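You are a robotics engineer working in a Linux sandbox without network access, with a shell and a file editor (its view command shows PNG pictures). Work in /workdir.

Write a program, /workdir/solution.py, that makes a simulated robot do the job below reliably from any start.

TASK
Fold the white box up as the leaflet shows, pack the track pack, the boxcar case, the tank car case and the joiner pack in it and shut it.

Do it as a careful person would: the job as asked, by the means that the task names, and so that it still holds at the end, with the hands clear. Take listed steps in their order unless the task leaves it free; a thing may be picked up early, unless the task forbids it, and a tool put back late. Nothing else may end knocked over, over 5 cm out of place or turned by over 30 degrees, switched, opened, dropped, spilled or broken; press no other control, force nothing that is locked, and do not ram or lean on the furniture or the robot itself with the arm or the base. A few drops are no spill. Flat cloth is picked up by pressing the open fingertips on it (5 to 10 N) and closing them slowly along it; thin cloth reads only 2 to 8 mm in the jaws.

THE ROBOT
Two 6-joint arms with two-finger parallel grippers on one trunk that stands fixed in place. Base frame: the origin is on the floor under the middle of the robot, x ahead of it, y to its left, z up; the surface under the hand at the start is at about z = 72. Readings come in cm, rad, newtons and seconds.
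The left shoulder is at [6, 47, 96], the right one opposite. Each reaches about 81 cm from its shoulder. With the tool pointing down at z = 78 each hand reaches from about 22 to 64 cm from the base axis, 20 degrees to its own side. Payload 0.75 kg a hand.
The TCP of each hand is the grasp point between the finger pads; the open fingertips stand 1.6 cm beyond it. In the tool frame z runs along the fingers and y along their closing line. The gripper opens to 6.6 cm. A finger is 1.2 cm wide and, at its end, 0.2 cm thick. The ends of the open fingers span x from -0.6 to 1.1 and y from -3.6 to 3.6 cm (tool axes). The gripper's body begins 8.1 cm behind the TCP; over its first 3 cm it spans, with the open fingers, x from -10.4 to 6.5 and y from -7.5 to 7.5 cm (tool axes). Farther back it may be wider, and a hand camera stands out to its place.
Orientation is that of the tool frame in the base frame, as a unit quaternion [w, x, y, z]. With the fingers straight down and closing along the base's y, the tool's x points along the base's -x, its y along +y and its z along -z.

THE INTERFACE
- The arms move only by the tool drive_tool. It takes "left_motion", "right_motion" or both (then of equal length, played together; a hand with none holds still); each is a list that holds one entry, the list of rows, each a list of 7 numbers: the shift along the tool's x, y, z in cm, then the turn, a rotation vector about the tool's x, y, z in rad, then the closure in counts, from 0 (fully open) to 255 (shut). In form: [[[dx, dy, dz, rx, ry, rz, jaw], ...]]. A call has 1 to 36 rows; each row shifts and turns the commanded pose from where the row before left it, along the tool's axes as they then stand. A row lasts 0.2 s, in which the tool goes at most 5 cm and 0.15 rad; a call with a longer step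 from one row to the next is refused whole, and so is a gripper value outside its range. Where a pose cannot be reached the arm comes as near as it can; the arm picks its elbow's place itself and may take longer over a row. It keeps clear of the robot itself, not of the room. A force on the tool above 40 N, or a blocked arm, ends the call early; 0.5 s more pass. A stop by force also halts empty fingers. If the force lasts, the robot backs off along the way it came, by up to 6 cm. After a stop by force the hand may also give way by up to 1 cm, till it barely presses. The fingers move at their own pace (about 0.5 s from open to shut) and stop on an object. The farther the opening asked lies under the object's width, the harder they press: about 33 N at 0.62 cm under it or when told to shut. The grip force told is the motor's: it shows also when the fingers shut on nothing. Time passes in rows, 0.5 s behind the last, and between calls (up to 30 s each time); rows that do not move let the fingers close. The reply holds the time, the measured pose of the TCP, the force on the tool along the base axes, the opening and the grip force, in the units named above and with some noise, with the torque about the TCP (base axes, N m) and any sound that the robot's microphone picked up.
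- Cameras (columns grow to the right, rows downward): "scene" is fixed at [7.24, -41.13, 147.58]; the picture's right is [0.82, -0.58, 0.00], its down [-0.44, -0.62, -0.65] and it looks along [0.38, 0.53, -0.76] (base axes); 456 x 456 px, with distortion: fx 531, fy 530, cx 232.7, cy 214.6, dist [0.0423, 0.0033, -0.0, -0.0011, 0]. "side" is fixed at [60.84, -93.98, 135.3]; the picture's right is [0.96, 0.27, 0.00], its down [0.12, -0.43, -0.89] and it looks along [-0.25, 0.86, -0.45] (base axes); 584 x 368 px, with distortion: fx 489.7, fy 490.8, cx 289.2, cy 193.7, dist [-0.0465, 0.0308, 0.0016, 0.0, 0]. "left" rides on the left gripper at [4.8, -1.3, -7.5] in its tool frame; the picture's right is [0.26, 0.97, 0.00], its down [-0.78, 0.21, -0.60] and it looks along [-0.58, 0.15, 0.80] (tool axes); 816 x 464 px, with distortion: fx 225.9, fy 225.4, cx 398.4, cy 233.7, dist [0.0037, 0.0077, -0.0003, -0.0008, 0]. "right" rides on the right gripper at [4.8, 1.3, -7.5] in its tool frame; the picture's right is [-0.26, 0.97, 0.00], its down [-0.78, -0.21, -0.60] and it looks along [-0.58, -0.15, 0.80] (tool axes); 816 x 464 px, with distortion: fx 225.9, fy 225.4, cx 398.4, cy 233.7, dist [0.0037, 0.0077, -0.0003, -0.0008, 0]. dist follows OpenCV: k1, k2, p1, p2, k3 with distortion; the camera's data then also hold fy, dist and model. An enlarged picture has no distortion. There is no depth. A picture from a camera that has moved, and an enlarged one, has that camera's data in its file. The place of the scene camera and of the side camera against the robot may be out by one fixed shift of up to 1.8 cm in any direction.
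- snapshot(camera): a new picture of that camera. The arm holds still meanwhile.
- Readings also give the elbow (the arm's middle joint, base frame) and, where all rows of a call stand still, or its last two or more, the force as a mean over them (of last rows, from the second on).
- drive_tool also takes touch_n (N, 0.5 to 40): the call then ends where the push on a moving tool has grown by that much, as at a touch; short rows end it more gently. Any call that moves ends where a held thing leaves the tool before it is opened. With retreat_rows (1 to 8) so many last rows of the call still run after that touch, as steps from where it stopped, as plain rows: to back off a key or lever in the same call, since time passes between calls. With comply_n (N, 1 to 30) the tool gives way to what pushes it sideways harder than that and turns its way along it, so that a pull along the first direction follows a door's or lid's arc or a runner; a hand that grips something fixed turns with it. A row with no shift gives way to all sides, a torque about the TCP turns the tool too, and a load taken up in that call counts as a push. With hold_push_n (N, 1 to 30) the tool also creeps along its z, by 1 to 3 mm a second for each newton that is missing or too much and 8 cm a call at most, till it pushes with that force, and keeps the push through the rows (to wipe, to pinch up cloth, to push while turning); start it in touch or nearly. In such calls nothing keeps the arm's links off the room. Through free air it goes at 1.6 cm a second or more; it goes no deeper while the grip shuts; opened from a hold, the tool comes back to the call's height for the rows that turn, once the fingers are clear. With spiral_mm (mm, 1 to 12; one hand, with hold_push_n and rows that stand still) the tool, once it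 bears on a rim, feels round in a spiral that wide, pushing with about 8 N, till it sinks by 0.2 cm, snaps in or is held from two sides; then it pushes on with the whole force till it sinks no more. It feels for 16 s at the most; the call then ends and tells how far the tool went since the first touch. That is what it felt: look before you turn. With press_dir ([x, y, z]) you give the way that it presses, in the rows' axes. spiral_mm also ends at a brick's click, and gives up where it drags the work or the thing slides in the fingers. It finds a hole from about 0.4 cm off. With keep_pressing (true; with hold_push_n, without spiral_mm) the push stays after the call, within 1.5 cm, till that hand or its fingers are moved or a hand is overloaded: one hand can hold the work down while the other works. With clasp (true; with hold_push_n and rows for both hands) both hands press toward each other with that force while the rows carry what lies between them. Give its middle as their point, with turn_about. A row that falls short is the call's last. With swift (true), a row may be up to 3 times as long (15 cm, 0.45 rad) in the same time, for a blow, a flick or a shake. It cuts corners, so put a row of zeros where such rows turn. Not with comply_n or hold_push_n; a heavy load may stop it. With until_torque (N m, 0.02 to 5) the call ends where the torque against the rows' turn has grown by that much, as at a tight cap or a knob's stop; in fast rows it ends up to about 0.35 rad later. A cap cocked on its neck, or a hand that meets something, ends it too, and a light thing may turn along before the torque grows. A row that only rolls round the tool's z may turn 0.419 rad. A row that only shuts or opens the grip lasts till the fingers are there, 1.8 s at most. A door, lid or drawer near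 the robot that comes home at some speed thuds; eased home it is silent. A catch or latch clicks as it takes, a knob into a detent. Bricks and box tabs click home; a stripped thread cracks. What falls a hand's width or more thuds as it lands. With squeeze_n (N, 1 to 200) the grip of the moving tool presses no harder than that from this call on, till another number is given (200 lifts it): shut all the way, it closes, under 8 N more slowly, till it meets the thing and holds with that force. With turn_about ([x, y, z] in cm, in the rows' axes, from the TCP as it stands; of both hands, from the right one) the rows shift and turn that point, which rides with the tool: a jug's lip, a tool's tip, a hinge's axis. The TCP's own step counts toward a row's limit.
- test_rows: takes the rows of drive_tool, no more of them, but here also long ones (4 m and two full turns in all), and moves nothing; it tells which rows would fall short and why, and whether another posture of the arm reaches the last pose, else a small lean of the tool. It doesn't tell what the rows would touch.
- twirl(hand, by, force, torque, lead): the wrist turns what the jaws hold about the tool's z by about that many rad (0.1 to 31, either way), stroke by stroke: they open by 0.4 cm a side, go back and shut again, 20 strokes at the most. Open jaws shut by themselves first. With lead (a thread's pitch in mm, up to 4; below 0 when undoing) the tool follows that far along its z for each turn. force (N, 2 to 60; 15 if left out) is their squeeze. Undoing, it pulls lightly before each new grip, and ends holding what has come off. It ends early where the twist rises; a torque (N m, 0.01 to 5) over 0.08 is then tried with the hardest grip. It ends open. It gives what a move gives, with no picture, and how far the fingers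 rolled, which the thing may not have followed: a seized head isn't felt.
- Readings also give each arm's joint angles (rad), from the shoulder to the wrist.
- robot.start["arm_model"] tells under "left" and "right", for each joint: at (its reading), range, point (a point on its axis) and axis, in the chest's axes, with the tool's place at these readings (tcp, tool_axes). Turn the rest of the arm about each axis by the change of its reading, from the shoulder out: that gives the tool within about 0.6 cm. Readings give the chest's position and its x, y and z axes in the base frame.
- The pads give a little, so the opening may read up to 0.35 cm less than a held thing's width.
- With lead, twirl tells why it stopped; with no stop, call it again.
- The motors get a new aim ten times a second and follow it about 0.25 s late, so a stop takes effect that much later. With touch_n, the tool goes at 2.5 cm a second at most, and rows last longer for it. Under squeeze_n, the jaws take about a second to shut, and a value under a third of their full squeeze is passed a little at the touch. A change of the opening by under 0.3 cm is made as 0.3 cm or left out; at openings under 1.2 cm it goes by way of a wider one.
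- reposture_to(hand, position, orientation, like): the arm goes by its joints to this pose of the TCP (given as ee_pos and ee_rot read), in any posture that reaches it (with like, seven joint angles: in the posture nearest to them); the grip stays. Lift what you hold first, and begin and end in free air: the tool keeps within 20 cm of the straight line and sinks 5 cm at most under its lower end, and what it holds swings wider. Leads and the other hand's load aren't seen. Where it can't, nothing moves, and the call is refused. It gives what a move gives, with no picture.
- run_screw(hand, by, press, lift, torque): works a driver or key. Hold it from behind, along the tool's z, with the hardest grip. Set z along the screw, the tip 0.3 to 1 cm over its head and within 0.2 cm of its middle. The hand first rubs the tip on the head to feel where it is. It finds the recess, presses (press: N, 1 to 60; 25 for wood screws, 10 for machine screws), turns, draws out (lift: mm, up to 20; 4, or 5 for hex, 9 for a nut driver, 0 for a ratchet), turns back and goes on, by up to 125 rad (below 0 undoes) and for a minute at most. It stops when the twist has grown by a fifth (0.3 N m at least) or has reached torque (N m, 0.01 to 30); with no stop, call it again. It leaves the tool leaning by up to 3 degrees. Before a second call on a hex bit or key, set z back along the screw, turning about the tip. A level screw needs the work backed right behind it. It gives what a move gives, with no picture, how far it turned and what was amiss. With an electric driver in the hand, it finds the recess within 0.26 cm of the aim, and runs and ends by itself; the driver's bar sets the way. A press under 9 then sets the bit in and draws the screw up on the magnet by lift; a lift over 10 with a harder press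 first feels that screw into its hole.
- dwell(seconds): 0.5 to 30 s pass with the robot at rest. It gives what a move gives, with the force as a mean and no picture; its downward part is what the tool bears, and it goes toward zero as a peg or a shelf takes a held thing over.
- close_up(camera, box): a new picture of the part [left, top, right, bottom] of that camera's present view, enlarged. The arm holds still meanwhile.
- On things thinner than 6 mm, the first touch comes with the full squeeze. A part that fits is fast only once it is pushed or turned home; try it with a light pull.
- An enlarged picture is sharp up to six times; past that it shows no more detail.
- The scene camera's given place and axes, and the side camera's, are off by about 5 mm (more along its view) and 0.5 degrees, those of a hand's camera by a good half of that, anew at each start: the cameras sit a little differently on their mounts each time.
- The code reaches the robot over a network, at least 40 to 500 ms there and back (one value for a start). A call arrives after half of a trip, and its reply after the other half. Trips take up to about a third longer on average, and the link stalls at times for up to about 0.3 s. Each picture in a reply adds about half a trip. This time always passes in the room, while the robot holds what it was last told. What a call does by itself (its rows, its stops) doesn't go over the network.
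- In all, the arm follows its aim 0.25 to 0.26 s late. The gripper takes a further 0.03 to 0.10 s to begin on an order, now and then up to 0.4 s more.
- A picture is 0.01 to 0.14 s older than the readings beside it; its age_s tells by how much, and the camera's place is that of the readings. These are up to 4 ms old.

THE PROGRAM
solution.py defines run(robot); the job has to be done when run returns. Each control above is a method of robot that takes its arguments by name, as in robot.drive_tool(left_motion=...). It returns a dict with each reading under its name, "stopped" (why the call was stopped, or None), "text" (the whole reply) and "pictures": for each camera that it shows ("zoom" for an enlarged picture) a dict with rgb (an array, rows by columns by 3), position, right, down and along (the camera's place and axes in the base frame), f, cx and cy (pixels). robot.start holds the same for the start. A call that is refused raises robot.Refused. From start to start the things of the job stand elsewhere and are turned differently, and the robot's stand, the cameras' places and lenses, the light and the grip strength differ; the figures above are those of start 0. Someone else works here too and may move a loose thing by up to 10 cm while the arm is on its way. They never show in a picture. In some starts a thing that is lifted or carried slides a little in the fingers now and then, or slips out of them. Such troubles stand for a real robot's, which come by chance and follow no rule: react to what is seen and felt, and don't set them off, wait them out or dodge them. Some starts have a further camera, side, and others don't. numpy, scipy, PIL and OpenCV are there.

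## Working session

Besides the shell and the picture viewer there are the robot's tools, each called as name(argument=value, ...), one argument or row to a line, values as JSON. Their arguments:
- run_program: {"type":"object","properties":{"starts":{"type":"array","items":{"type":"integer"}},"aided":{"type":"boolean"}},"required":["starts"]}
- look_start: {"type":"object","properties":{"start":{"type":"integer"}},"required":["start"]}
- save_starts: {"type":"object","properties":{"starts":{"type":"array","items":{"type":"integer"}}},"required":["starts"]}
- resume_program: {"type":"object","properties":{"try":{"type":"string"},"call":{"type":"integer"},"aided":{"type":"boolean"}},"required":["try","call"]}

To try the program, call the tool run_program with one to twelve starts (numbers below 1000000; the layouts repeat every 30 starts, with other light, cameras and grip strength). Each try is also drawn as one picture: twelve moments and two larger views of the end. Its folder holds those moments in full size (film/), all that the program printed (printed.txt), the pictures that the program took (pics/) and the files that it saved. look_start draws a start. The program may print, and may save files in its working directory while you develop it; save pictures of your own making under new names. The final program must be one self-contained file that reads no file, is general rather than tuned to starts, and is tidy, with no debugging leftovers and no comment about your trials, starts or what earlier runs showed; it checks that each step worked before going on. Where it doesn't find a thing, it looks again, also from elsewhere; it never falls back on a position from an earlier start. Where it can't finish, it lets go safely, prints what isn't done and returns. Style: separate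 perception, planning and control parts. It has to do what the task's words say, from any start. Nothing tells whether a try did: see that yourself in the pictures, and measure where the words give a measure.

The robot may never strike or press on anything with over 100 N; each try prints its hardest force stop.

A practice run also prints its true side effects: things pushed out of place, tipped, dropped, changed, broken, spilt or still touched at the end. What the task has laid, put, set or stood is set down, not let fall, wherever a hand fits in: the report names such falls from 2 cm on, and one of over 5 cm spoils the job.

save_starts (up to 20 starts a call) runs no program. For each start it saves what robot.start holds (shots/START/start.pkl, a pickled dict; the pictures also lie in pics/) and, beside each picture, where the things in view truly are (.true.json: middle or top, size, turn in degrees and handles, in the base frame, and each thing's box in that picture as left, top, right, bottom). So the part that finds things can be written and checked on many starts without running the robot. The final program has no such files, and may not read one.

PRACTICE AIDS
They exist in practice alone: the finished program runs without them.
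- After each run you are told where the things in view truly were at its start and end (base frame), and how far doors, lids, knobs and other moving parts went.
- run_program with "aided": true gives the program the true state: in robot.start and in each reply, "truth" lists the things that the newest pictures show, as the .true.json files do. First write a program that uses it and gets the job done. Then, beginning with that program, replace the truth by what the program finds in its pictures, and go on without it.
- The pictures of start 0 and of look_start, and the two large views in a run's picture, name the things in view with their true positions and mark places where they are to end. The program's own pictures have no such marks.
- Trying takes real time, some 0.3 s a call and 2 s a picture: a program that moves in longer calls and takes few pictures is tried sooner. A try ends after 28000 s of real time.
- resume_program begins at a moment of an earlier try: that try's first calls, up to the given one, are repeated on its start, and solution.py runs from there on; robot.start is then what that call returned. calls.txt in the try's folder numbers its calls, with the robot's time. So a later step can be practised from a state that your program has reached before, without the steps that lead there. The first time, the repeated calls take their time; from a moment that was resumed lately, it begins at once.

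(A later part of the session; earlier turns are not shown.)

```bash
cd /workdir; cat dev/f/e_job.py
```

```text
# ======================================================================================================================
# The job
# ======================================================================================================================


class Bench:
    """Knows where everything is, and gets hands and box to where the steps need them."""

    def __init__(self, robot):
        self.rig = Rig(robot)
        self.left, self.right = self.arms = self.rig.arms
        self.ways = Repertoire(*self.arms)
        self.box = self.room = None
        self.views, self.doubts, self.samples, self.lookouts = [], (), {}, {}
        self.attempt = 0

    def other(self, arm):
        return self.right if arm is self.left else self.left

    def travel(self, arm, goal):
        if arm.adrift and arm.p[2] > 6:
            with contextlib.suppress(Trouble):
                arm.anchor()
        arm.travel(route(self.room, self.box, arm, goal, self.other(arm).hand()))

    def park(self, arm):
        goal = dict(p=np.array([29.0, 47.0 if arm is self.left else -36.0, 25.0]), R=DOWN, w=OPEN)
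        if np.linalg.norm(arm.p - goal['p']) > 3:
            self.travel(arm, goal)

    def looks(self, arm, goals):
        views = []
        for goal in goals:
            self.travel(arm, goal)
            views.append(arm.look())
        return views

    def first_looks(self):
        views, shift = [], np.array([-3.0, 4.0, 1.0]) * (0, 1, -1)[self.attempt % 3]
        for arm in self.arms:
            arm.anchor()
        for x, ys, spins in ((36, (30, -20), (0, 0)), (40, (25, -22), (-90, 90)), (40, (42, -5), (70, -70))):
            goals = {arm: dict(q=arm.solve(np.array([x, y, 24.0]) + shift, turn(Z, spin) @ DOWN), w=OPEN)
                     for arm, y, spin in zip(self.arms, ys, spins)}
            self.rig.play(goals, STILL, STILL, step=4, swing=0.13)
            views += [arm.look() for arm in self.arms]
        self.samples = dict(zip(self.arms, views))
        return views

    def survey(self):
        """Finds the flat blank, and calibrates both arms on it. Then maps what stands around it."""
        eyes = [arm.eye for arm in self.arms]
        for eye in eyes:
            eye.learn(0 * eye.values)
        views = self.first_looks()
        box, matches = find_blank(views)
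        matches = [edges for edges in matches if edges.convincing()]
        if len(matches) < 2:
            raise Trouble('the flat box is not to be seen')
        self.box = calibrate(box, matches, eyes, (8, 3, 1, 1))
        self.map_room(views)
        for arm in self.arms:
            self.park(self.other(arm))
            for goal in self.lookouts[arm].varied(self.box, self.samples[arm], 8):
                views += self.looks(arm, [goal])
                matches += [edges for edges in [align(self.box, views[-1])] if edges.convincing()]
                self.box = calibrate(self.box, matches, eyes, (3, 1))
        for reach in (3, 2):
            matches = [Edges(self.box, view).match(reach) for view in views]
            self.box = calibrate(self.box, matches, eyes, (0.7,))
        if any(sum(edges.convincing() for edges in matches if edges.view.eye is eye) < 7 for eye in eyes):
            raise Trouble('the views of the flat box do not agree')
        self.map_room(views)
        self.views = views

    def map_room(self, views):
        for arm in self.arms:
            balance(arm.eye, self.box, views)
            arm.p, arm.R = arm.kin.forward(arm.q)
        self.room = Room(*find_table(views, self.box), find_leaflet(views, self.box))
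        self.room.slabs['board'] = BOARD.find(views, 0.0)
        for name in PACKS:
            self.spot(name, views)
        self.lookouts = {arm: Lookouts(arm, self.room) for arm in self.arms}

    def spot(self, name, views, near=None):
        """Notes where the views show the board or a pack, if they show it clearly."""
        rests = self.room.slabs['board'], Slab((18.2, 16.9, FLOOR), place=self.box.place)
        slab = find_pack(name, views, rests, near) if name in PACKS else BOARD.find(views, 0.0)
        if slab.clearness > 0.3:
            self.room.slabs[name] = slab
        return slab.clearness > 0.3

    def seek(self, names, views=()):
        """Finds things in the views, or else looks where they were last seen, then further and further around."""
        slabs, middle = self.room.slabs, (self.box.place + 42 * X) / 2
        for looked, spread in enumerate((3, 12, 24, 24, 0)):
            if not (names := [name for name in names if not (views and self.spot(name, views))]):
                return
            if not spread:
                raise Trouble(f'the {names[0]} is not to be seen')
            places = [slabs[name].place if name in slabs and looked < 2 else middle for name in names]
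            cells = around(2 * Z, (spread, spread, 0), (spread / 2, spread / 2, 1))
            points = np.concatenate([cells + place * [1, 1, 0] for place in places])
            arm = self.left if (points[:, 1].mean() > 8) != (looked == 3) else self.right
            self.park(self.other(arm))
            goals = self.lookouts[arm].over(points, self.box, self.samples[arm], self.other(arm).hand(), 2 + looked)
            views = self.looks(arm, goals)

    def expect(self, angles, *doubts):
        """Notes the angles that a move should leave, and the creases (dicts of name to range) to look at after it."""
        self.box, self.doubts = self.box.but(angles), doubts

    def observe(self, arm):
        """Looks at the box till its place and the creases in doubt are known."""
        names, views, spots = [name for ranges in self.doubts for name in ranges], [], []
        for looked in range(3):
            goals = self.lookouts[arm].telling(self.box, names, self.samples[arm], self.other(arm).hand(), spots)
            views, spots = views + self.looks(arm, goals), spots + [goal['p'] for goal in goals]
            for wide in False, True:
                box = track(self.box, views, self.doubts, wide)
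                evidence = Evidence(box, views)
                lenient = looked == 2 and self.attempt >= 2
                known = not any(map(evidence.denies, names)) if lenient else all(map(evidence.confirms, names))
                if known and evidence.share() > 0.6 - 0.05 * looked:
                    self.box, self.views, self.doubts = box, views, ()
                    return
        raise Trouble('the box does not look as expected')

    def approach(self, arm, goal):
        """Goes to a pose above the work, and makes sure that the box is still where it was seen."""
        self.travel(arm, goal)
        seen = self.box
        if likeness(seen, arm.look()) > 0.37:
            return
        self.observe(arm)
        if np.abs((self.box.place - seen.place) * [1, 1, 0.3]).max() > 0.6:
            raise Trouble('the box is no longer where it was')
        self.travel(arm, goal)

    def arrange(self, *needs, wishes=(), near=None):
        """Moves the box, if need be, to where each list of ways has an easy one. Gives the best of the first list."""
        for moves in range(4):
            choosy = self.attempt >= 2 and not moves
            if near is None and not choosy and self.room.standing(needs, self.box) > FAIR / (1 + 2 * moves):
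                break
            place = self.room.site(self.box, needs, self.ways.movers(self.box), wishes, near, 0.1 if choosy else 0.4)
            if np.allclose(place, self.box.place):
                break
            self.shift(place)
            near = None
        return self.room.choose(needs[0], self.box)

    def shift(self, place):
        start, ends = self.box, np.array([self.box.place, place])
        way = max(self.ways.movers(start), key=lambda way: self.room.fitness(way, start, ends).min())
        path = [start.moved(ends[0] + (ends[1] - ends[0]) * t) for t in steps(0, 1, 0.25)]
        gap = min(self.room.slabs['board'].outside(border(box)).min() for box in [start, *path])
        self.park(self.other(way.arm))
        if isinstance(way, Drag):
            self.drag(way, path)
        else:
            self.pinch(way)
            self.box = path[-1]
            way.arm.go(*[way.pose(box, 3.4) for box in path], STILL, STILL, step=1.5, swing=0.06)
            way.arm.settle()
            way.arm.let_go(4.5)
        self.observe(way.arm)
        if gap < 1:
            self.seek(['board'], self.views if gap > 0.2 else ())
            self.seek(self.room.unpacked())

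    def abut(self, way):
        """Brings the fingertips up to the board's edge."""
        self.travel(way.arm, way.pose(-1, 6))
        way.arm.go(way.pose(-1, 0.8), STILL)
        way.arm.settle()
        way.arm.go(way.pose(-0.8), way.pose(-0.2), STILL, step=0.5)
        way.arm.settle()

    def drag(self, way, path):
        """Drags the flat blank. If the board lies on it, the other hand stops the board from coming along."""
        arm, other, board = way.arm, self.other(way.arm), self.room.slabs['board']
        covered = border(self.box)[board.outside(border(self.box)) < 0.2]
        self.approach(arm, way.pose(self.box, 6))
        if len(covered):
            stop = self.room.push(self.ways.pushes(other, board, 0), self.box.origin - path[-1].origin, covered.mean(0))
            self.abut(stop)
        arm.land(way.pose(self.box), 18 if len(covered) else 12)
        self.box = path[-1]
        arm.go(*map(way.pose, path), STILL, step=1.2)
        arm.settle(1)
        arm.go(dict(p=arm.pose()[0], F=0 * Z), dict(p=arm.pose()[0] + 2 * Z))
        if len(covered):
            other.go(stop.pose(-1), stop.pose(-1, 6))
            self.park(other)

    def pinch(self, way):
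        arm = way.arm
        self.approach(arm, dict(backed(way.pose(self.box), 4.2), w=3.0))
        arm.settle()
        arm.go(way.pose(self.box), step=1)
        arm.go(dict(w=0), STILL, squeeze_n=200)

    def withdraw(self):
        """Opens the jaws a little and draws both hands back from whatever they are at."""
        for arm in self.arms:
            for distance in (7, 4, 2):
                with contextlib.suppress(Trouble):
                    if arm.p[2] < 20:
                        arm.let_go(distance, min(OPEN, max(arm.width, 1) + 1))
                    break

    def look_afresh(self):
        """After trouble: hands off, and nothing is taken for granted about the box's place and its loose flaps."""
        self.withdraw()
        if self.views:
            self.doubts = [ranges if len(ranges) > 1 else {name: FLAPS[name] for name in ranges}
                           for ranges in self.doubts]
            self.park(self.right)
            self.observe(self.left)


class Creasing(Bench):
    """Bends up the flaps whose creases lie on the table."""

    GAP = 0.55

    @staticmethod
    def springback(angle):
        """Where a crease comes to rest after it was bent this far."""
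        return max(0.0, 0.58 * (angle - 12))

    @staticmethod
    def stance(way):
        """How far the outer fingertip stands beyond the flat flap's edge, and the tool's roll."""
        p, R = way.arm.pose()
        return way.out @ (p - way.crease) + way.arm.width / 2 - way.length, np.degrees(np.arcsin(R[:, 2] @ way.out))

    def catch(self, way, lean=-1.3):
        """Stands the open jaws astride a flat flap and closes them on its edge; gives the roll that they end at."""
        arm, p = way.arm, way.crease + way.out * (way.length + self.GAP - OPEN / 2)
        arm.go(dict(p=p + 0.8 * Z, R=way.tool(-3), w=OPEN), STILL, STILL)
        arm.settle()
        for landing in range(3):
            arm.go(dict(p=p, F=-12 * Z), step=0.5)
            gap = self.stance(way)[0]
            if abs(gap - self.GAP) < 0.25 or landing == 2:
                break
            p = p + way.out * (self.GAP - gap)
            arm.go(dict(F=0 * Z), dict(p=p + 0.5 * Z), STILL)
        arm.go(dict(R=way.tool(lean)), STILL)
        arm.bear(22, 28)
        roll, error = lean, lean - self.stance(way)[1]
        if abs(error) > 0.25:
            roll += 1.3 * error
            arm.go(dict(R=way.tool(roll)), STILL)
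        sweep = [dict(R=way.tool(roll + 0.3 * k), p=p - way.out * gap / 2 * min(1, k / 4)) for k in range(1, 7)]
        arm.go(*[goal for move in [dict(w=way.length - 0.4), *sweep] for goal in (move, STILL)], squeeze_n=6)
        return roll + 1.8

    def lift_edge(self, way):
        """Raises a flat flap by the friction on its edge, to leave it a little bent. Tells if the edge held."""
        arm, roll = way.arm, self.catch(way)
        w = arm.width
        inside, held = w / 2 - way.out @ (arm.p - way.crease), w > way.length + 0.05
        for top, squeeze in (2.5, 6), (5, 9), (8, 11), (13, 12), (20, 12):
            if held:
                arm.go(*[way.pose(inside, t, w) for t in steps(roll, top, 1.5)], squeeze_n=squeeze)
                arm.bear(14, 31)
                roll, held = top, arm.width > way.length - 0.2
        w = max(arm.width, way.length)
        arm.go(dict(F=0.7 * arm.F), *[way.pose(inside, t, w) for t in steps(roll, min(roll, 7), 5)],
               *way.release(inside, min(roll, 6), w + 0.5))
        return roll > 13

    def rock(self, way, rest, limit, hold):
        """Rolls the hand over its inner fingertip, which bends a flap on; from half way up, shuts it to `limit`."""
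        arm, length = way.arm, way.length
        inside, start = min(OPEN - 0.45 - length * cosd(rest), length - 0.45), min(2.0, rest - 5)
        height = length * sind(rest - start) - inside * sind(start)

        def lead(roll):
            """The flap's angle against the line between the fingertips."""
            sine = min(1, (height + inside * sind(roll)) / length, sind(rest + (90 - rest) * roll / 46))
            return np.degrees(np.arcsin(sine))

        def span(roll):
            return inside * cosd(roll) + length * cosd(lead(roll))

        def gripping(roll):
            return dict(way.pose(inside, roll, span(roll)), w=span(roll) - np.interp(lead(roll), [45, 65], [0.9, 0.1]))

        tilt = max([10] + [roll for roll in range(10, 47) if roll + lead(roll) <= limit])
        top = tilt + lead(tilt)
        arm.go(dict(way.pose(inside, start, OPEN, 0.6), w=OPEN), STILL, STILL, step=2)
        arm.settle(tolerance=0.12)
        arm.go(dict(way.pose(inside, start, OPEN), F=-14 * Z), step=0.5)
        arm.bear(18, 26)
        arm.go(dict(gripping(start), w=span(start)), gripping(start), STILL, STILL, squeeze_n=9)
        arm.go(*map(gripping, steps(start, tilt, 3.5)))
        if hold and rest > 45:
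            narrowest = inside * (cosd(tilt) - sind(tilt) * np.tan(np.radians(limit - 90 - tilt)))
            folds = [dict(way.pose(inside, tilt, w), w=w) for w in steps(span(tilt), max(0.3, narrowest), 0.35)]
            arm.bear(10, 28)
            arm.go(*folds, STILL, STILL, squeeze_n=200)
            self.rig.wait(hold)
            arm.go(*folds[::-2])
            top = limit
        back = [roll for roll in steps(tilt, start, 5) if roll + lead(roll) > self.springback(top) + 12] or [tilt]
< truncated lines 311-421 >
...0.7, swing=0.06)
        self.latch(way, self.box)
        if self.rig.clicks >= 2:
            self.expect({}, {'front wall': (30, 105)})
        self.right.let_go(9)
        self.left.let_go(5)
        self.park(self.right)
        self.observe(self.left)
        if not self.latched():
            raise Trouble('the front wall did not latch')


class Packing(Bench):
    """Raises the back wall, and lays the packs side by side into the open box."""

    def __init__(self, robot):
        super().__init__(robot)
        self.tries, self.spots = collections.Counter(), {name: spot[:2] for name, spot in PLAN.items()}
        self.home = None

    def displacement(self):
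        """How far the board is from where it was at first, counting a turn by the way that its ends go."""
        *shift, spin = self.room.slabs['board'].place - self.home
        return np.hypot(*shift) + 0.15 * abs((spin + 90) % 180 - 90)

    def make_room(self):
        """Pushes the board a little away, if the right hand could hardly reach over it to shut the lid."""
        board, arm = self.room.slabs['board'], self.left
        self.home = board.place if self.home is None else self.home
        distance = 3.7 - self.displacement()
        if self.attempt > 2 or distance < 1.5 or self.room.ample(self.ways.loading(), self.box.but(UPRIGHT)):
            return
        way = self.room.push(self.ways.pushes(arm, board, distance), -Y, board.place * [1, 1, 0] - 2 * X)
        self.park(self.right)
        self.abut(way)
        arm.go(way.pose(distance), STILL, STILL, step=0.5)
        arm.go(way.pose(distance - 2), way.pose(distance - 2, 6))
        self.observe(arm)
        self.seek(['board'])
        self.seek(PACKS)
        if self.displacement() < 2:
            raise Trouble('the board did not give way')

    def berth(self, *needs, near=None):
        """Moves the empty box, if need be, to where it can be packed and shut, and these needs are met too."""
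        wishes = [self.grasps(name) for name in PACKS if name in self.room.slabs]
        return self.arrange(*needs, *self.ways.loading(), wishes=wishes, near=near)

    def is_raised(self):
        """Whether the lid stands steeply enough not to weigh the empty box over."""
        return self.box['back wall'] + self.box['lid'] > 41 - 2 * self.attempt

    def raise_back(self):
        """Bends the back wall up, and the lid a little. The wall stays half open for the packing."""
        if self.is_raised():
            return
        scoops, (left, right) = self.ways.scoops(), self.arms
        way = self.arrange(scoops) if self.attempt else self.berth(scoops, near=self.box.place)
        self.park(left)
        self.approach(right, dict(way.clamp(self.box, z=7.5), w=2.5))
        box = self.box
        right.settle()
        right.go(way.clamp(box), step=1)
        right.settle()
        right.go(dict(w=0), STILL, squeeze_n=200)
        self.travel(left, way.behind(box))
        left.settle()
        right.go(way.clamp(box, way.PITCH), STILL, STILL, swing=0.05)
        left.go(dict(p=box.at(0, 26.5, 4.5)), step=1.5)
        self.expect({'back wall': 37, 'lid': 8}, {'back wall': (0, 70), 'lid': (-5, 35)})
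        self.rig.play(*[{left: way.push(box, wall, 0), right: way.clamp(box, way.PITCH * share)}
                        for wall, share in ((20, 1), (30, 1), (40, 0.5), (50, 0))], step=1.5)
        rise = [way.push(box, min(90, angle), max(0, angle - 90)) for angle in steps(50, 115, 5)]
        left.go(*rise, step=1.5)
        self.rig.wait(10)
        left.go(*rise[::-1], *[way.push(box, wall, 0) for wall in steps(55, 20, 5)], way.behind(box), step=1.5)
        right.let_go(6)
        self.park(right)
        self.observe(left)
        if not self.is_raised():
            raise Trouble('the back wall does not stay up')

    def grasps(self, name):
        """Of the ways to stow a pack that can take it from where it lies, the easiest one for each grasp."""
        ways, room = self.ways.stows(name, self.room.slabs[name], self.spots[name]), self.room.holding(self.box)
        for way in ways:
            way.limit = room.access(way)[0]
            if way.pack.base == FLOOR:
                way.limit = min(way.limit, 3 * room.finger_room(way, self.box))
        ways.sort(key=lambda way: way.limit)
        return list({(way.arm, way.lean, way.flip): way for way in ways if way.limit > 0.3}.values())

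    def puts(self, name):
        """The ways in which a pack is easy to set down in the box, wherever it lies."""
        ways = self.ways.puts(name, self.room.slabs[name], self.spots[name])
        for way in ways:
            way.limit = self.room.fitness(way, self.box)
        return [way for way in ways if way.limit > 0]

    def hover(self, way, goal):
        """Goes to a pose above a pack, and takes the pack's place from there."""
        self.park(self.other(way.arm))
        self.travel(way.arm, goal)
        before = way.pack.place
        if not self.spot(way.name, [way.arm.look()], before):
            raise Trouble(f'the {way.name} is no longer where it was')
        way.pack = self.room.slabs[way.name]
        if np.abs((way.pack.place - before) * [1, 1, 0.15]).max() > 1.5:
            raise Trouble(f'the {way.name} has moved')

    def rake(self, way, end):
        self.hover(way, dict(way.pose(5), w=OPEN))
        way.arm.land(way.pose(), 8)
        self.room.slabs[way.name] = end
        way.arm.go(dict(p=way.arm.p + (end.place - way.pack.place) * [1, 1, 0]), STILL, step=1)
        way.arm.go(dict(F=0 * Z), dict(p=way.arm.p + 3 * Z))

    @staticmethod
    def holds(way):
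        return np.abs(way.arm.width + 0.15 - way.pack.size).min() < 0.5

    def bring(self, way, put):
        """Carries the pack in the jaws up, across and down to a little above where it is to go."""
        arm, high = way.arm, dict(p=np.r_[way.arm.p[:2], way.CARRY + 1])
        for goals in [high, dict(q=arm.solve(put['p'] + way.CARRY * Z, put['R']))], [dict(p=put['p'] + 7 * Z)]:
            if not self.holds(way):
                raise Trouble(f'the {way.name} is not in the jaws')
            arm.go(*goals, STILL, step=2.5)
        arm.settle()

    @staticmethod
    def set_down(arm, put):
        arm.go(dict(p=put['p'] + 0.6 * Z), STILL, step=1.2)
        arm.settle()
        arm.go(dict(p=put['p'] - 0.1 * Z), STILL, step=0.4)
        arm.go(*[dict(w=arm.width + play) for play in (0, 0.35, 0.7)], STILL)
        arm.go(dict(p=put['p'] - 3 * put['R'][:, 2]), dict(p=put['p'] - 3 * put['R'][:, 2] + 6 * Z), STILL, step=2)

    def carry(self, way, end):
        """Takes a pack and sets it down to lie as `end`. After any trouble on the way, it is put back."""
        arm, put = way.arm, way.put(self.box) if end.base == FLOOR else way.take(0, end)
        self.hover(way, way.take(6))
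        for z in 2.5, 0.3:
            arm.go(way.take(z), STILL, step=1.2)
            arm.settle()
        arm.go(way.take(), dict(w=0), STILL, STILL, squeeze_n=22)
        try:
            arm.go(dict(p=arm.p + 1.5 * Z), STILL)
            self.bring(way, put)
            self.set_down(arm, put)
        except Trouble:
            if arm.w == 0 and self.holds(way):
                self.bring(way, way.take())
                self.set_down(arm, way.take())
            raise
        self.room.slabs[way.name] = end

    def stow(self, way):
        self.carry(way, way.laid(self.box))
        view = way.arm.look()
        self.observe(way.arm)
        self.views.append(view)

    def options(self, name):
        """The ways to get on with a pack, the more roundabout ones later: their kind, their rating and the deed."""
        pack, grasps, room = self.room.slabs[name], self.grasps(name), self.room.holding(self.box)
        for way in sorted(grasps, key=lambda way: -self.room.fitness(way, self.box))[:1]:
            yield 'stow', self.room.fitness(way, self.box), functools.partial(self.stow, way)
        if pack.base == FLOOR or not (puts := self.puts(name)):
            return
        if grasps:
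            rating, *move = room.relaying(grasps, puts)
            yield 'relay', 0.55 * rating, functools.partial(self.carry, *move)
        for share, stows in (0.45, puts), (0.2 * (not grasps), self.ways.puts(name, pack, (0, 0))):
            rating, *move = room.raking(self.ways.rakes(name, pack), stows)
            yield 'rake', share * rating, functools.partial(self.rake, *move)

    def advance(self, names):
        """Takes the first good option for these packs, or else the best. Tells if there was any."""
        options = []
        for name, (kind, rating, deed) in ((name, option) for name in names for option in self.options(name)):
            options.append((rating * 0.75 ** self.tries[name, kind], (name, kind), deed))
            if options[-1][0] > 0.65:
                break
        rating, key, deed = max(options, key=lambda option: option[0], default=(0, None, None))
        if rating > 0:
            self.tries[key] += 1
            deed()
        return rating > 0

    def correct(self):
        """Lays a pack anew that is in the way of the lid or of the packs still to come. Tells if there was one."""
        packed = self.room.packed()
        cramped = layout(packed, self.box)[1] < 0.5
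        for name in sorted(packed, key=lambda name: -stray(name, packed[name], self.box)):
            amiss = leeway(*footprint(packed[name], self.box)) < -0.1
            if (amiss or cramped and stray(name, packed[name], self.box) > 0.8) and self.tries[name, 'stow'] < 4:
                self.spots = layout({other: pack for other, pack in packed.items() if other != name}, self.box)[0]
                if self.advance([name]):
                    return True
        return False

    def fill(self):
        """Stows pack after pack, till all of them are seen to lie in the box."""
        if not self.room.packed():
            self.berth()
        for _ in range(20):
            self.seek(list(self.room.packed()), self.views)
            self.seek(self.room.unpacked())
            if self.correct():
                continue
            self.spots, gap = layout(self.room.packed(), self.box)
            if not self.spots:
                return
            if gap < 0:
                raise Trouble('there is no room left in the box')
            if not self.advance(list(self.spots)):
                raise Trouble('no hand can reach the packs')
        raise Trouble('the packs do not get into place')


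class Shutting(Bench):
    """Shuts the lid, with its wings and its tuck flap inside."""

    def lower_lid(self, way, box):
        left = self.left
        self.travel(left, way.behind(box))
        walls = [min(20, box['back wall'] - 12), *steps(20, 90, 5)]
        left.go(*[way.push(box, wall, 0) for wall in walls], STILL, step=1.5)
        left.go(*[way.push(box, 90, lid) for lid in steps(0, 48, 4)], STILL, step=1.5)
        left.go(*[way.push(box, 90, lid) for lid in steps(48, 74, 4)], STILL, step=1)
        left.go(way.astride(box, -8, 0), STILL, step=0.8)
        left.go(way.astride(box, -8, 6.55), STILL, step=0.4)
        left.go(way.astride(box, -20, 6.55), way.astride(box, -30, 6.55), swing=0.05)
        left.go(way.hinge(box), STILL, STILL, step=0.4)
        left.settle()

    def tuck_in(self, way, box):
        left, right = self.arms
        touch = way.vee(box, 20, box['lid flap'])
        right.go(way.stop(box, -12.5, 5.5), way.stop(box, -13.5, 10), backed(touch, 3.5), backed(touch, 1.5),
                 STILL, STILL)
        right.settle()
        right.go(touch, STILL, step=0.5)
        for gape, tuck in (20, 72), (20, 90), (19, 110), (15, 110), (11.5, 106):
            right.go(way.vee(box, gape, tuck), STILL, STILL, step=0.3)
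            right.settle()
        right.go(way.press(box, 20, 4.6), way.press(box, 15, 6.5), STILL, step=0.5, swing=0.06)
        right.go(way.press(box, 15, 6.5, 2.2), dict(F=-5 * Z), STILL, STILL, step=0.4)
        self.rig.wait(10)
        left.go(dict(p=left.p - 5 * left.R[:, 2]), step=0.7)
        right.go(dict(F=0 * Z), dict(p=right.p + 3 * Z), step=0.4)

    def is_shut(self):
        return self.box['back wall'] + self.box['lid'] > 174

    def shut(self):
        if self.is_shut():
            return
        way = self.arrange(self.ways.shuts())
        self.park(self.left)
        self.approach(self.right, way.stop(self.box, -12.5, 7.5))
        box = self.box
        self.right.go(way.stop(box, -10.5, 4.5), STILL)
        self.right.settle()
        self.right.go(way.stop(box), step=0.7)
        self.right.settle()
        self.expect({'back wall': 60, 'lid': 40}, {'back wall': (30, 90), 'lid': (5, 100)})
        self.lower_lid(way, box)
        self.tuck_in(way, box)
        self.expect({'back wall': 88, 'lid': 93}, *self.doubts)
        self.park(self.right)
        self.observe(self.left)
        if not self.is_shut():
            raise Trouble('the lid does not stay shut')


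class Job(Folding, Packing, Shutting):
    def agenda(self):
        flap = functools.partial(functools.partial, self.raise_flap)
        return {'find the box': self.survey,
                'make room': self.make_room,
                'raise the right side wall': flap('right side', 83, 152, 10, ['left side']),
                'raise the left side wall': flap('left side', 83, 152, 10),
                'fold the ears in': self.fold_ears,
                'latch the front wall': self.fold_front,
                'fold the right wing': flap('right lid wing', 92, 165, 8, ['left lid wing', 'lid flap']),
                'fold the left wing': flap('left lid wing', 92, 165, 8, ['lid flap']),
                'fold the tuck flap': flap('lid flap', 42, 104),
                'raise the back wall': self.raise_back,
                'pack the box': self.fill,
                'shut the lid': self.shut}

    def achieve(self, name, step):
        """Tries a step till it has worked, with a fresh look after any trouble. Tells if it has."""
        for attempt in range(9):
            self.attempt = attempt
            try:
                if attempt:
                    self.look_afresh()
                step()
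                return True
            except (Trouble, ValueError) as trouble:
                print(f'Trying to {name}: {trouble}')
        return False

    def work(self):
        """Does the steps in their order and clears the hands. Gives the names of the steps that are left undone."""
        agenda = self.agenda()
        undone = list(itertools.dropwhile(lambda name: self.achieve(name, agenda[name]), agenda))
        self.withdraw()
        for arm in self.arms if self.views else ():
            with contextlib.suppress(Trouble):
                self.park(arm)
        return undone


def run(robot):
    undone = Job(robot).work()
    print('Not done: ' + ', '.join(undone) if undone else 'The box is folded, packed and shut.')
```

```bash
cd /workdir; sed -n 308,425p dev/f/e_job.py; cat dev/f/d_control.py
```

```text
            arm.go(*folds[::-2])
            top = limit
        back = [roll for roll in steps(tilt, start, 5) if roll + lead(roll) > self.springback(top) + 12] or [tilt]
        arm.go(dict(F=0.5 * arm.F), *map(gripping, back), *way.release(inside, back[-1], span(back[-1]) + 0.7))
        return self.springback(top)

    def unhand(self, way):
        """After a stop, frees the jaws from a flap without pulling at it."""
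        arm, roll = way.arm, self.stance(way)[1]
        inner = arm.pose()[0] - turn(way.axis, roll) @ way.out * arm.width / 2
        inside, z = way.out @ (way.crease - inner), max(inner[2], 0) + 0.25
        opening = [dict(way.pose(inside, roll, w, z), w=w) for w in steps(arm.width, OPEN, 0.5)]
        arm.go(dict(way.pose(inside, roll, arm.width, z), F=0 * Z), *opening, way.pose(inside, 2, OPEN, z),
               way.pose(inside, 2, OPEN, z + 2))

    def raise_flap(self, name, least, limit, hold=0, then=()):
        """Bends a flap again and again, till it stays up at `least` or more. The flaps in `then` come next."""
        for _ in range(14):
            rest = self.box[name]
            if rest >= least:
                return
            way = self.arrange(self.ways.straddles(name), wishes=[self.ways.straddles(later) for later in then])
            self.park(self.other(way.arm))
            self.approach(way.arm, dict(way.aim(self.box).pose(1, 0, OPEN, 7), w=OPEN))
            way.aim(self.box)
            self.expect({}, {name: FLAPS[name]})
            try:
                if rest < 4.5:
                    expected = 6 * any(self.lift_edge(way) for _ in range(2))
                else:
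                    expected = self.rock(way, rest, limit + (least + 5 - rest) * (rest > 78), hold)
            except Trouble:
                self.unhand(way)
                raise
            ears = [{ear: (-45, 12)} for ear in PANELS if PANELS[ear][0] == name and expected > 70]
            self.expect({name: expected}, {name: (max(-3, rest - 15), expected + 24)}, *ears)
            self.observe(way.arm)
        raise Trouble(f'the {name} does not stay up')


class Folding(Creasing):
    """Folds the ears in and the front wall over them."""

    def twist(self, way, top):
        """Swings an ear to `top` and keeps it there a while, with the box pinned to the table."""
        arm, pin, rest = way.arm, way.pin, self.box[way.name]
        self.approach(arm, dict(way.pose(self.box, rest, 7.5), w=3.0))
        box = self.box
        arm.settle()
        arm.go(way.pose(box, rest), step=1)
        self.travel(pin.arm, lifted(pin.pose(box), 1.5))
        pin.arm.settle()
        pin.arm.go(dict(pin.pose(box), F=-10 * Z), step=0.7)
        self.expect({way.name: 90}, {way.name: FLAPS[way.name]})
        arm.go(dict(w=0), STILL, squeeze_n=200)
        arm.go(*[way.pose(box, angle) for angle in steps(rest, top, 7.5)], STILL, STILL, swing=0.14)
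        self.rig.wait(4)
        arm.go(*[way.pose(box, angle) for angle in steps(top, 92, 7.5)], dict(w=2.5), STILL, way.pose(box, 92, 7.5),
               swing=0.14)
        pin.arm.go(dict(F=0 * Z), lifted(pin.pose(box), 5))
        self.park(pin.arm)

    def fold_ears(self):
        ears = [self.ways.twists(side, end) for side in (1, -1) for end in (-1, 1)]
        for k, ways in enumerate(ears):
            tries = 0
            while not 85 - self.attempt < (rest := self.box[ways[0].name]) < 99 + self.attempt:
                if (tries := tries + 1) > 3:
                    raise Trouble(f'the {ways[0].name} does not stay in')
                self.park(self.right)
                way = self.arrange(ways, wishes=ears[k + 1:k + 3])
                self.twist(way, 80 if rest > 95 else 154 + 4 * tries)
                self.observe(way.arm)

    def latch(self, way, box):
        """Squeezes the doubled wall and drags its inner half down, till both tabs have clicked into their slots."""
        arm = way.arm
        arm.settle(3)
        for w, z in (1.8, 1.6), (1.3, 1.3), (0.95, 1.0), (0.6, 0.7):
            arm.go(way.jaws(box, w, z), STILL, STILL, step=0.3)
        arm.go(dict(w=0), STILL, STILL)
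        for squeeze in 12, 20, 200, 12, 20, 200:
            arm.go(dict(w=1.0), STILL, way.jaws(box, 1.0, 2.0), STILL, STILL, step=0.5)
            arm.go(dict(w=0), STILL, STILL, squeeze_n=squeeze)
            arm.go(dict(p=arm.p - Z, F=-15 * Z), STILL, STILL, dict(F=0 * Z), step=0.3)
            if self.rig.clicks >= 2:
                return

    def latched(self):
        """Whether the front wall stands, and its tabs were heard or it has been pressed home time and again."""
        return self.box['front wall'] > 80 and (self.rig.clicks >= 2 or self.attempt >= 3)

    def fold_front(self):
        if self.latched():
            return
        shut = {'front wall': 90, 'wall top': 90, 'inner wall': 90}
        end = self.room.site(self.box.but(shut), [self.ways.curls(False)], self.ways.movers(self.box))
        pinch = self.room.choose(self.ways.curls(False), self.box.moved(end)).pinch
        self.arrange(self.ways.curls(True, [pinch]), near=end)
        way = self.room.choose(self.ways.curls(False, [pinch]), self.box.moved(end))
        self.park(self.right)
        self.pinch(pinch)
        start = self.box
        self.left.go(pinch.pose(start, roll=way.TILT), STILL, STILL, step=1, swing=0.05)
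        self.left.settle()
        self.travel(self.right, way.pose(start, way.UNDER[0]))
        self.right.settle()
        self.right.go(way.pose(start, way.UNDER[1]), STILL, STILL, step=0.7)
        self.right.settle()
        path = [(start.moved(start.place + (end - start.place) * key[0]), key) for key in way.RISE + way.OVER]
        self.box = start.moved(end)
        self.expect(shut, {'front wall': (0, 105)}, {'wall top': (0, 105), 'inner wall': (0, 105)})
        self.rig.play(*[{self.left: pinch.pose(box), self.right: way.pose(box, key)} for box, key in path],
                      STILL, STILL, step=0.7, swing=0.06)
        self.latch(way, self.box)
        if self.rig.clicks >= 2:
            self.expect({}, {'front wall': (30, 105)})
        self.right.let_go(9)
# ======================================================================================================================
# Control
# ======================================================================================================================

FRICTION = np.array([4.5, 10, 7, 3, 3, 5]) * 1e-3
STIFFNESS = np.array([80.0, 270, 240, 30, 80, 20])
STILL = {}


class Arm:
    """Moves one hand through goals, making up for joint offsets, sag, friction and give.

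    A goal is a dict with any of: p and R (pose) or q (joint angles), w (opening), F (force to exert).
    """

    def __init__(self, rig, name):
        self.rig, self.name = rig, name
        self.nominal = Kinematics(rig.reply['arm_model'][name], np.round(rig.reply['chest position']) - TABLE)
        self.eye = Eye(self.nominal, rig.reply['pictures'][name], *self.reading())
        self.w, self.adrift = OPEN, True
        self.sync()

    @property
    def kin(self):
        return self.eye.kin

    def reading(self):
        R = Rotation.from_quat(np.roll(self.rig.reply[self.name + '_ee_rot'], -1)).as_matrix()
        return np.array(self.rig.reply[self.name + '_ee_pos']) - TABLE + TIP * R[:, 2], R

    def joints(self):
        return self.nominal.inverse(*self.reading())

    def pose(self):
        return self.kin.forward(self.joints())

    @property
    def width(self):
        return self.rig.reply[self.name + '_grip_width']

    def sync(self):
        """Takes the measured pose as the one aimed at, as the robot does after a stop."""
        self.q, self.command = self.joints(), self.reading()
        self.p, self.R = self.pose()
        self.F, self.lead, self.bias = np.zeros(3), np.zeros(6), np.zeros(6)

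    def anchor(self):
        """Rises a little with an absolute command, from which the rows' steps count."""
        self.sync()
        q = self.solve(self.p + Z, self.R)
        tip, R = self.aim(q, self.F)
        self.rig.call('reposture_to', hand=self.name, position=(tip - TIP * R[:, 2] + TABLE).tolist(),
                      orientation=np.roll(Rotation.from_matrix(R).as_quat(), 1).tolist(),
                      like=list(self.rig.reply[self.name + '_joint angles']))
        self.q, self.p, self.command, self.adrift = q, self.p + Z, (tip, R), False

    def solve(self, p, R):
        q = self.kin.inverse(p, R)
        if self.kin.margin(q) < -0.03:
            raise Trouble(f'the {self.name} hand cannot reach {np.round(p, 1)}')
        return q

    def aim(self, q, force):
        """The pose to command so that the joints truly come to `q` while the fingertips exert `force`."""
        p, R, points, axes = self.kin.chain(q)
        upper, fore, hand = unit(points[2] - points[1]), unit(points[3] - points[2]), R[:, 2]
        levers = np.array([0 * hand, 18 * upper + 6 * fore + 3 * hand, 11 * fore + hand, 7 * hand, 6 * hand, 0 * hand])
        sag = (np.cross(levers, -Z) * axes).sum(1) * 1e-3
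        give = np.cross(axes, p - points) @ force / 100 / STIFFNESS
        return self.nominal.forward(q - sag + give + self.lead + self.bias)

    def row_count(self, goal, step, swing):
        if 'q' in goal:
            change = np.abs(goal['q'] - self.q)
            return max(change[:3].sum() * 60 / step, change[3:].sum() / swing / 1.5)
        return max(np.linalg.norm(goal.get('p', self.p) - self.p) / step,
                   np.linalg.norm(rotvec(self.R.T @ goal.get('R', self.R))) / swing,
                   np.linalg.norm(goal.get('F', self.F) - self.F) / 10)

    def aims(self, goal, count):
        """The commanded poses and openings that lead to a goal in `count` even steps."""
        p, R = self.kin.forward(goal['q']) if 'q' in goal else (goal.get('p', self.p), goal.get('R', self.R))
        w, force, twist = goal.get('w', self.w), goal.get('F', self.F), rotvec(self.R.T @ R)
        start, aims = self.q, []
        for t in np.arange(1, count + 1) / count:
            if 'q' in goal:
                q = start + (goal['q'] - start) * t
            else:
                q = self.solve(self.p + (p - self.p) * t, self.R @ rotation(twist * t))
            if np.abs(q - self.q).max() > 1:
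                raise Trouble(f'the {self.name} wrist would have to flip')
            self.lead, self.q = np.clip(self.lead + 3 * (q - self.q), -FRICTION, FRICTION), q
            aims.append((*self.aim(q, self.F + (force - self.F) * t), self.w + (w - self.w) * t))
        self.p, self.R, self.w, self.F = p, R, w, force
        return aims

    def encode(self, aims):
        rows = []
        for p, R, w in aims:
            (p0, R0), self.command = self.command, (p, R)
            shift = R0.T @ (p - TIP * R[:, 2] - p0 + TIP * R0[:, 2])
            rows.append(np.r_[shift, rotvec(R0.T @ R), np.clip(255 * (1 - w / OPEN), 0, 255)].tolist())
        return [rows]

    def go(self, *goals, **options):
        self.rig.play(*[{self: goal} for goal in goals], **options)

    def settle(self, rounds=2, tolerance=0.1):
        """Works off what the joints' friction has left of the way."""
        for _ in range(rounds):
            if np.linalg.norm(self.pose()[0] - self.p) < tolerance:
                return
            error = self.q - self.joints()
            lead = np.sign(error) * FRICTION
            off = np.abs(error) > 1e-3 * np.array([1, 1, 1, 2, 2, 4])
            gain = np.where(np.abs(lead - self.lead) < 0.5 * FRICTION, 0.9, 0.4)
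            self.bias, self.lead = self.bias + off * gain * error, np.where(off, lead, self.lead)
            self.go(STILL)

    def bear(self, low, high):
        """Changes the downward push, if it has to, so that it reads between `low` and `high`."""
        felt = self.rig.reply[self.name + '_force'][2]
        if not low <= felt <= high:
            self.go(dict(F=self.F + (felt - np.clip(felt, low + 2, high - 2)) * Z))

    def land(self, goal, push):
        """Comes down on something and presses on it."""
        self.go(lifted(goal, 1.4), STILL)
        self.settle()
        self.go(dict(goal, F=-push * Z), step=0.7)

    def let_go(self, distance, w=2.5):
        self.go(dict(w=w), STILL, dict(p=self.p - distance * self.R[:, 2], F=0 * Z), step=1.5)

    def travel(self, goals):
        self.bias = np.zeros(6)
        self.go(*goals, STILL, STILL, step=4, swing=0.13)

    def hand(self):
        return self.p + hand_points(self.w) @ self.R.T

    def look(self):
        return View(self.rig.call('snapshot', camera=self.name)['pictures'][self.name], self.eye, self.width)


class Rig:
    """Both arms, and the line to the robot."""

    def __init__(self, robot):
        self.robot, self.reply = robot, robot.start
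        self.left, self.right = self.arms = Arm(self, 'left'), Arm(self, 'right')
        self.clicks = 0

    def call(self, name, **arguments):
        try:
            reply = getattr(self.robot, name)(**arguments)
        except self.robot.Refused as refusal:
            raise Trouble(str(refusal)) from None
        if 't' in reply:
            self.reply = reply
            self.clicks += ''.join(re.findall('heard.*', reply['text'])).count('click')
        return reply

    def wait(self, seconds):
        self.call('dwell', seconds=seconds)

    def play(self, *stages, step=3.0, swing=0.1, **options):
        """Plays stages, each a dict of arm to goal, with at most `step` cm and `swing` rad a row."""
        aims = {arm: [] for arm in self.arms if any(arm in stage for stage in stages)}
        before = {arm: dict(vars(arm)) for arm in aims}
        try:
            for stage in stages:
                count = max(1, *(int(np.ceil(arm.row_count(stage.get(arm, STILL), step, swing) - 1e-6)) for arm in aims))
                for arm in aims:
                    aims[arm] += arm.aims(stage.get(arm, STILL), count)
        except Trouble:
            for arm in aims:
                vars(arm).update(before[arm])
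            raise
        self.send(aims, options)

    def send(self, aims, options):
        while any(aims.values()):
            aims = self.split(aims)
            reply = self.call('drive_tool', **{arm.name + '_motion': arm.encode(aims[arm][:36]) for arm in aims},
                              **options)
            done = 36
            if reply['stopped'] and 'left the tool' in reply['stopped']:
                done = min(int(re.search(r'row (\d+)', reply['stopped'])[1]), max(map(len, aims.values())) - 1)
                for arm in self.arms:
                    arm.command = arm.reading()
            elif reply['stopped'] or 'out of reach' in reply['text']:
                for arm in self.arms:
                    arm.sync()
                    arm.adrift = True
                raise Trouble(reply['stopped'] or 'a pose was out of reach')
            aims = {arm: rest[done:] for arm, rest in aims.items()}

    @staticmethod
    def split(aims):
        """Cuts steps that are too long for one row."""
        rows, last = {arm: [] for arm in aims}, {arm: arm.command for arm in aims}
        for targets in zip(*aims.values()):
            moves = {arm: (p - last[arm][0], rotvec(last[arm][1].T @ R), w) for arm, (p, R, w) in zip(aims, targets)}
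            count = 1 + int(max(max(np.linalg.norm(d) / 4.6, np.linalg.norm(r) / 0.145) for d, r, _ in moves.values()))
            for arm, (shift, twist, w) in moves.items():
                p, R = last[arm]
                rows[arm] += [(p + shift * t, R @ rotation(twist * t), w) for t in np.arange(1, count + 1) / count]
                last[arm] = rows[arm][-1][:2]
        return rows
```

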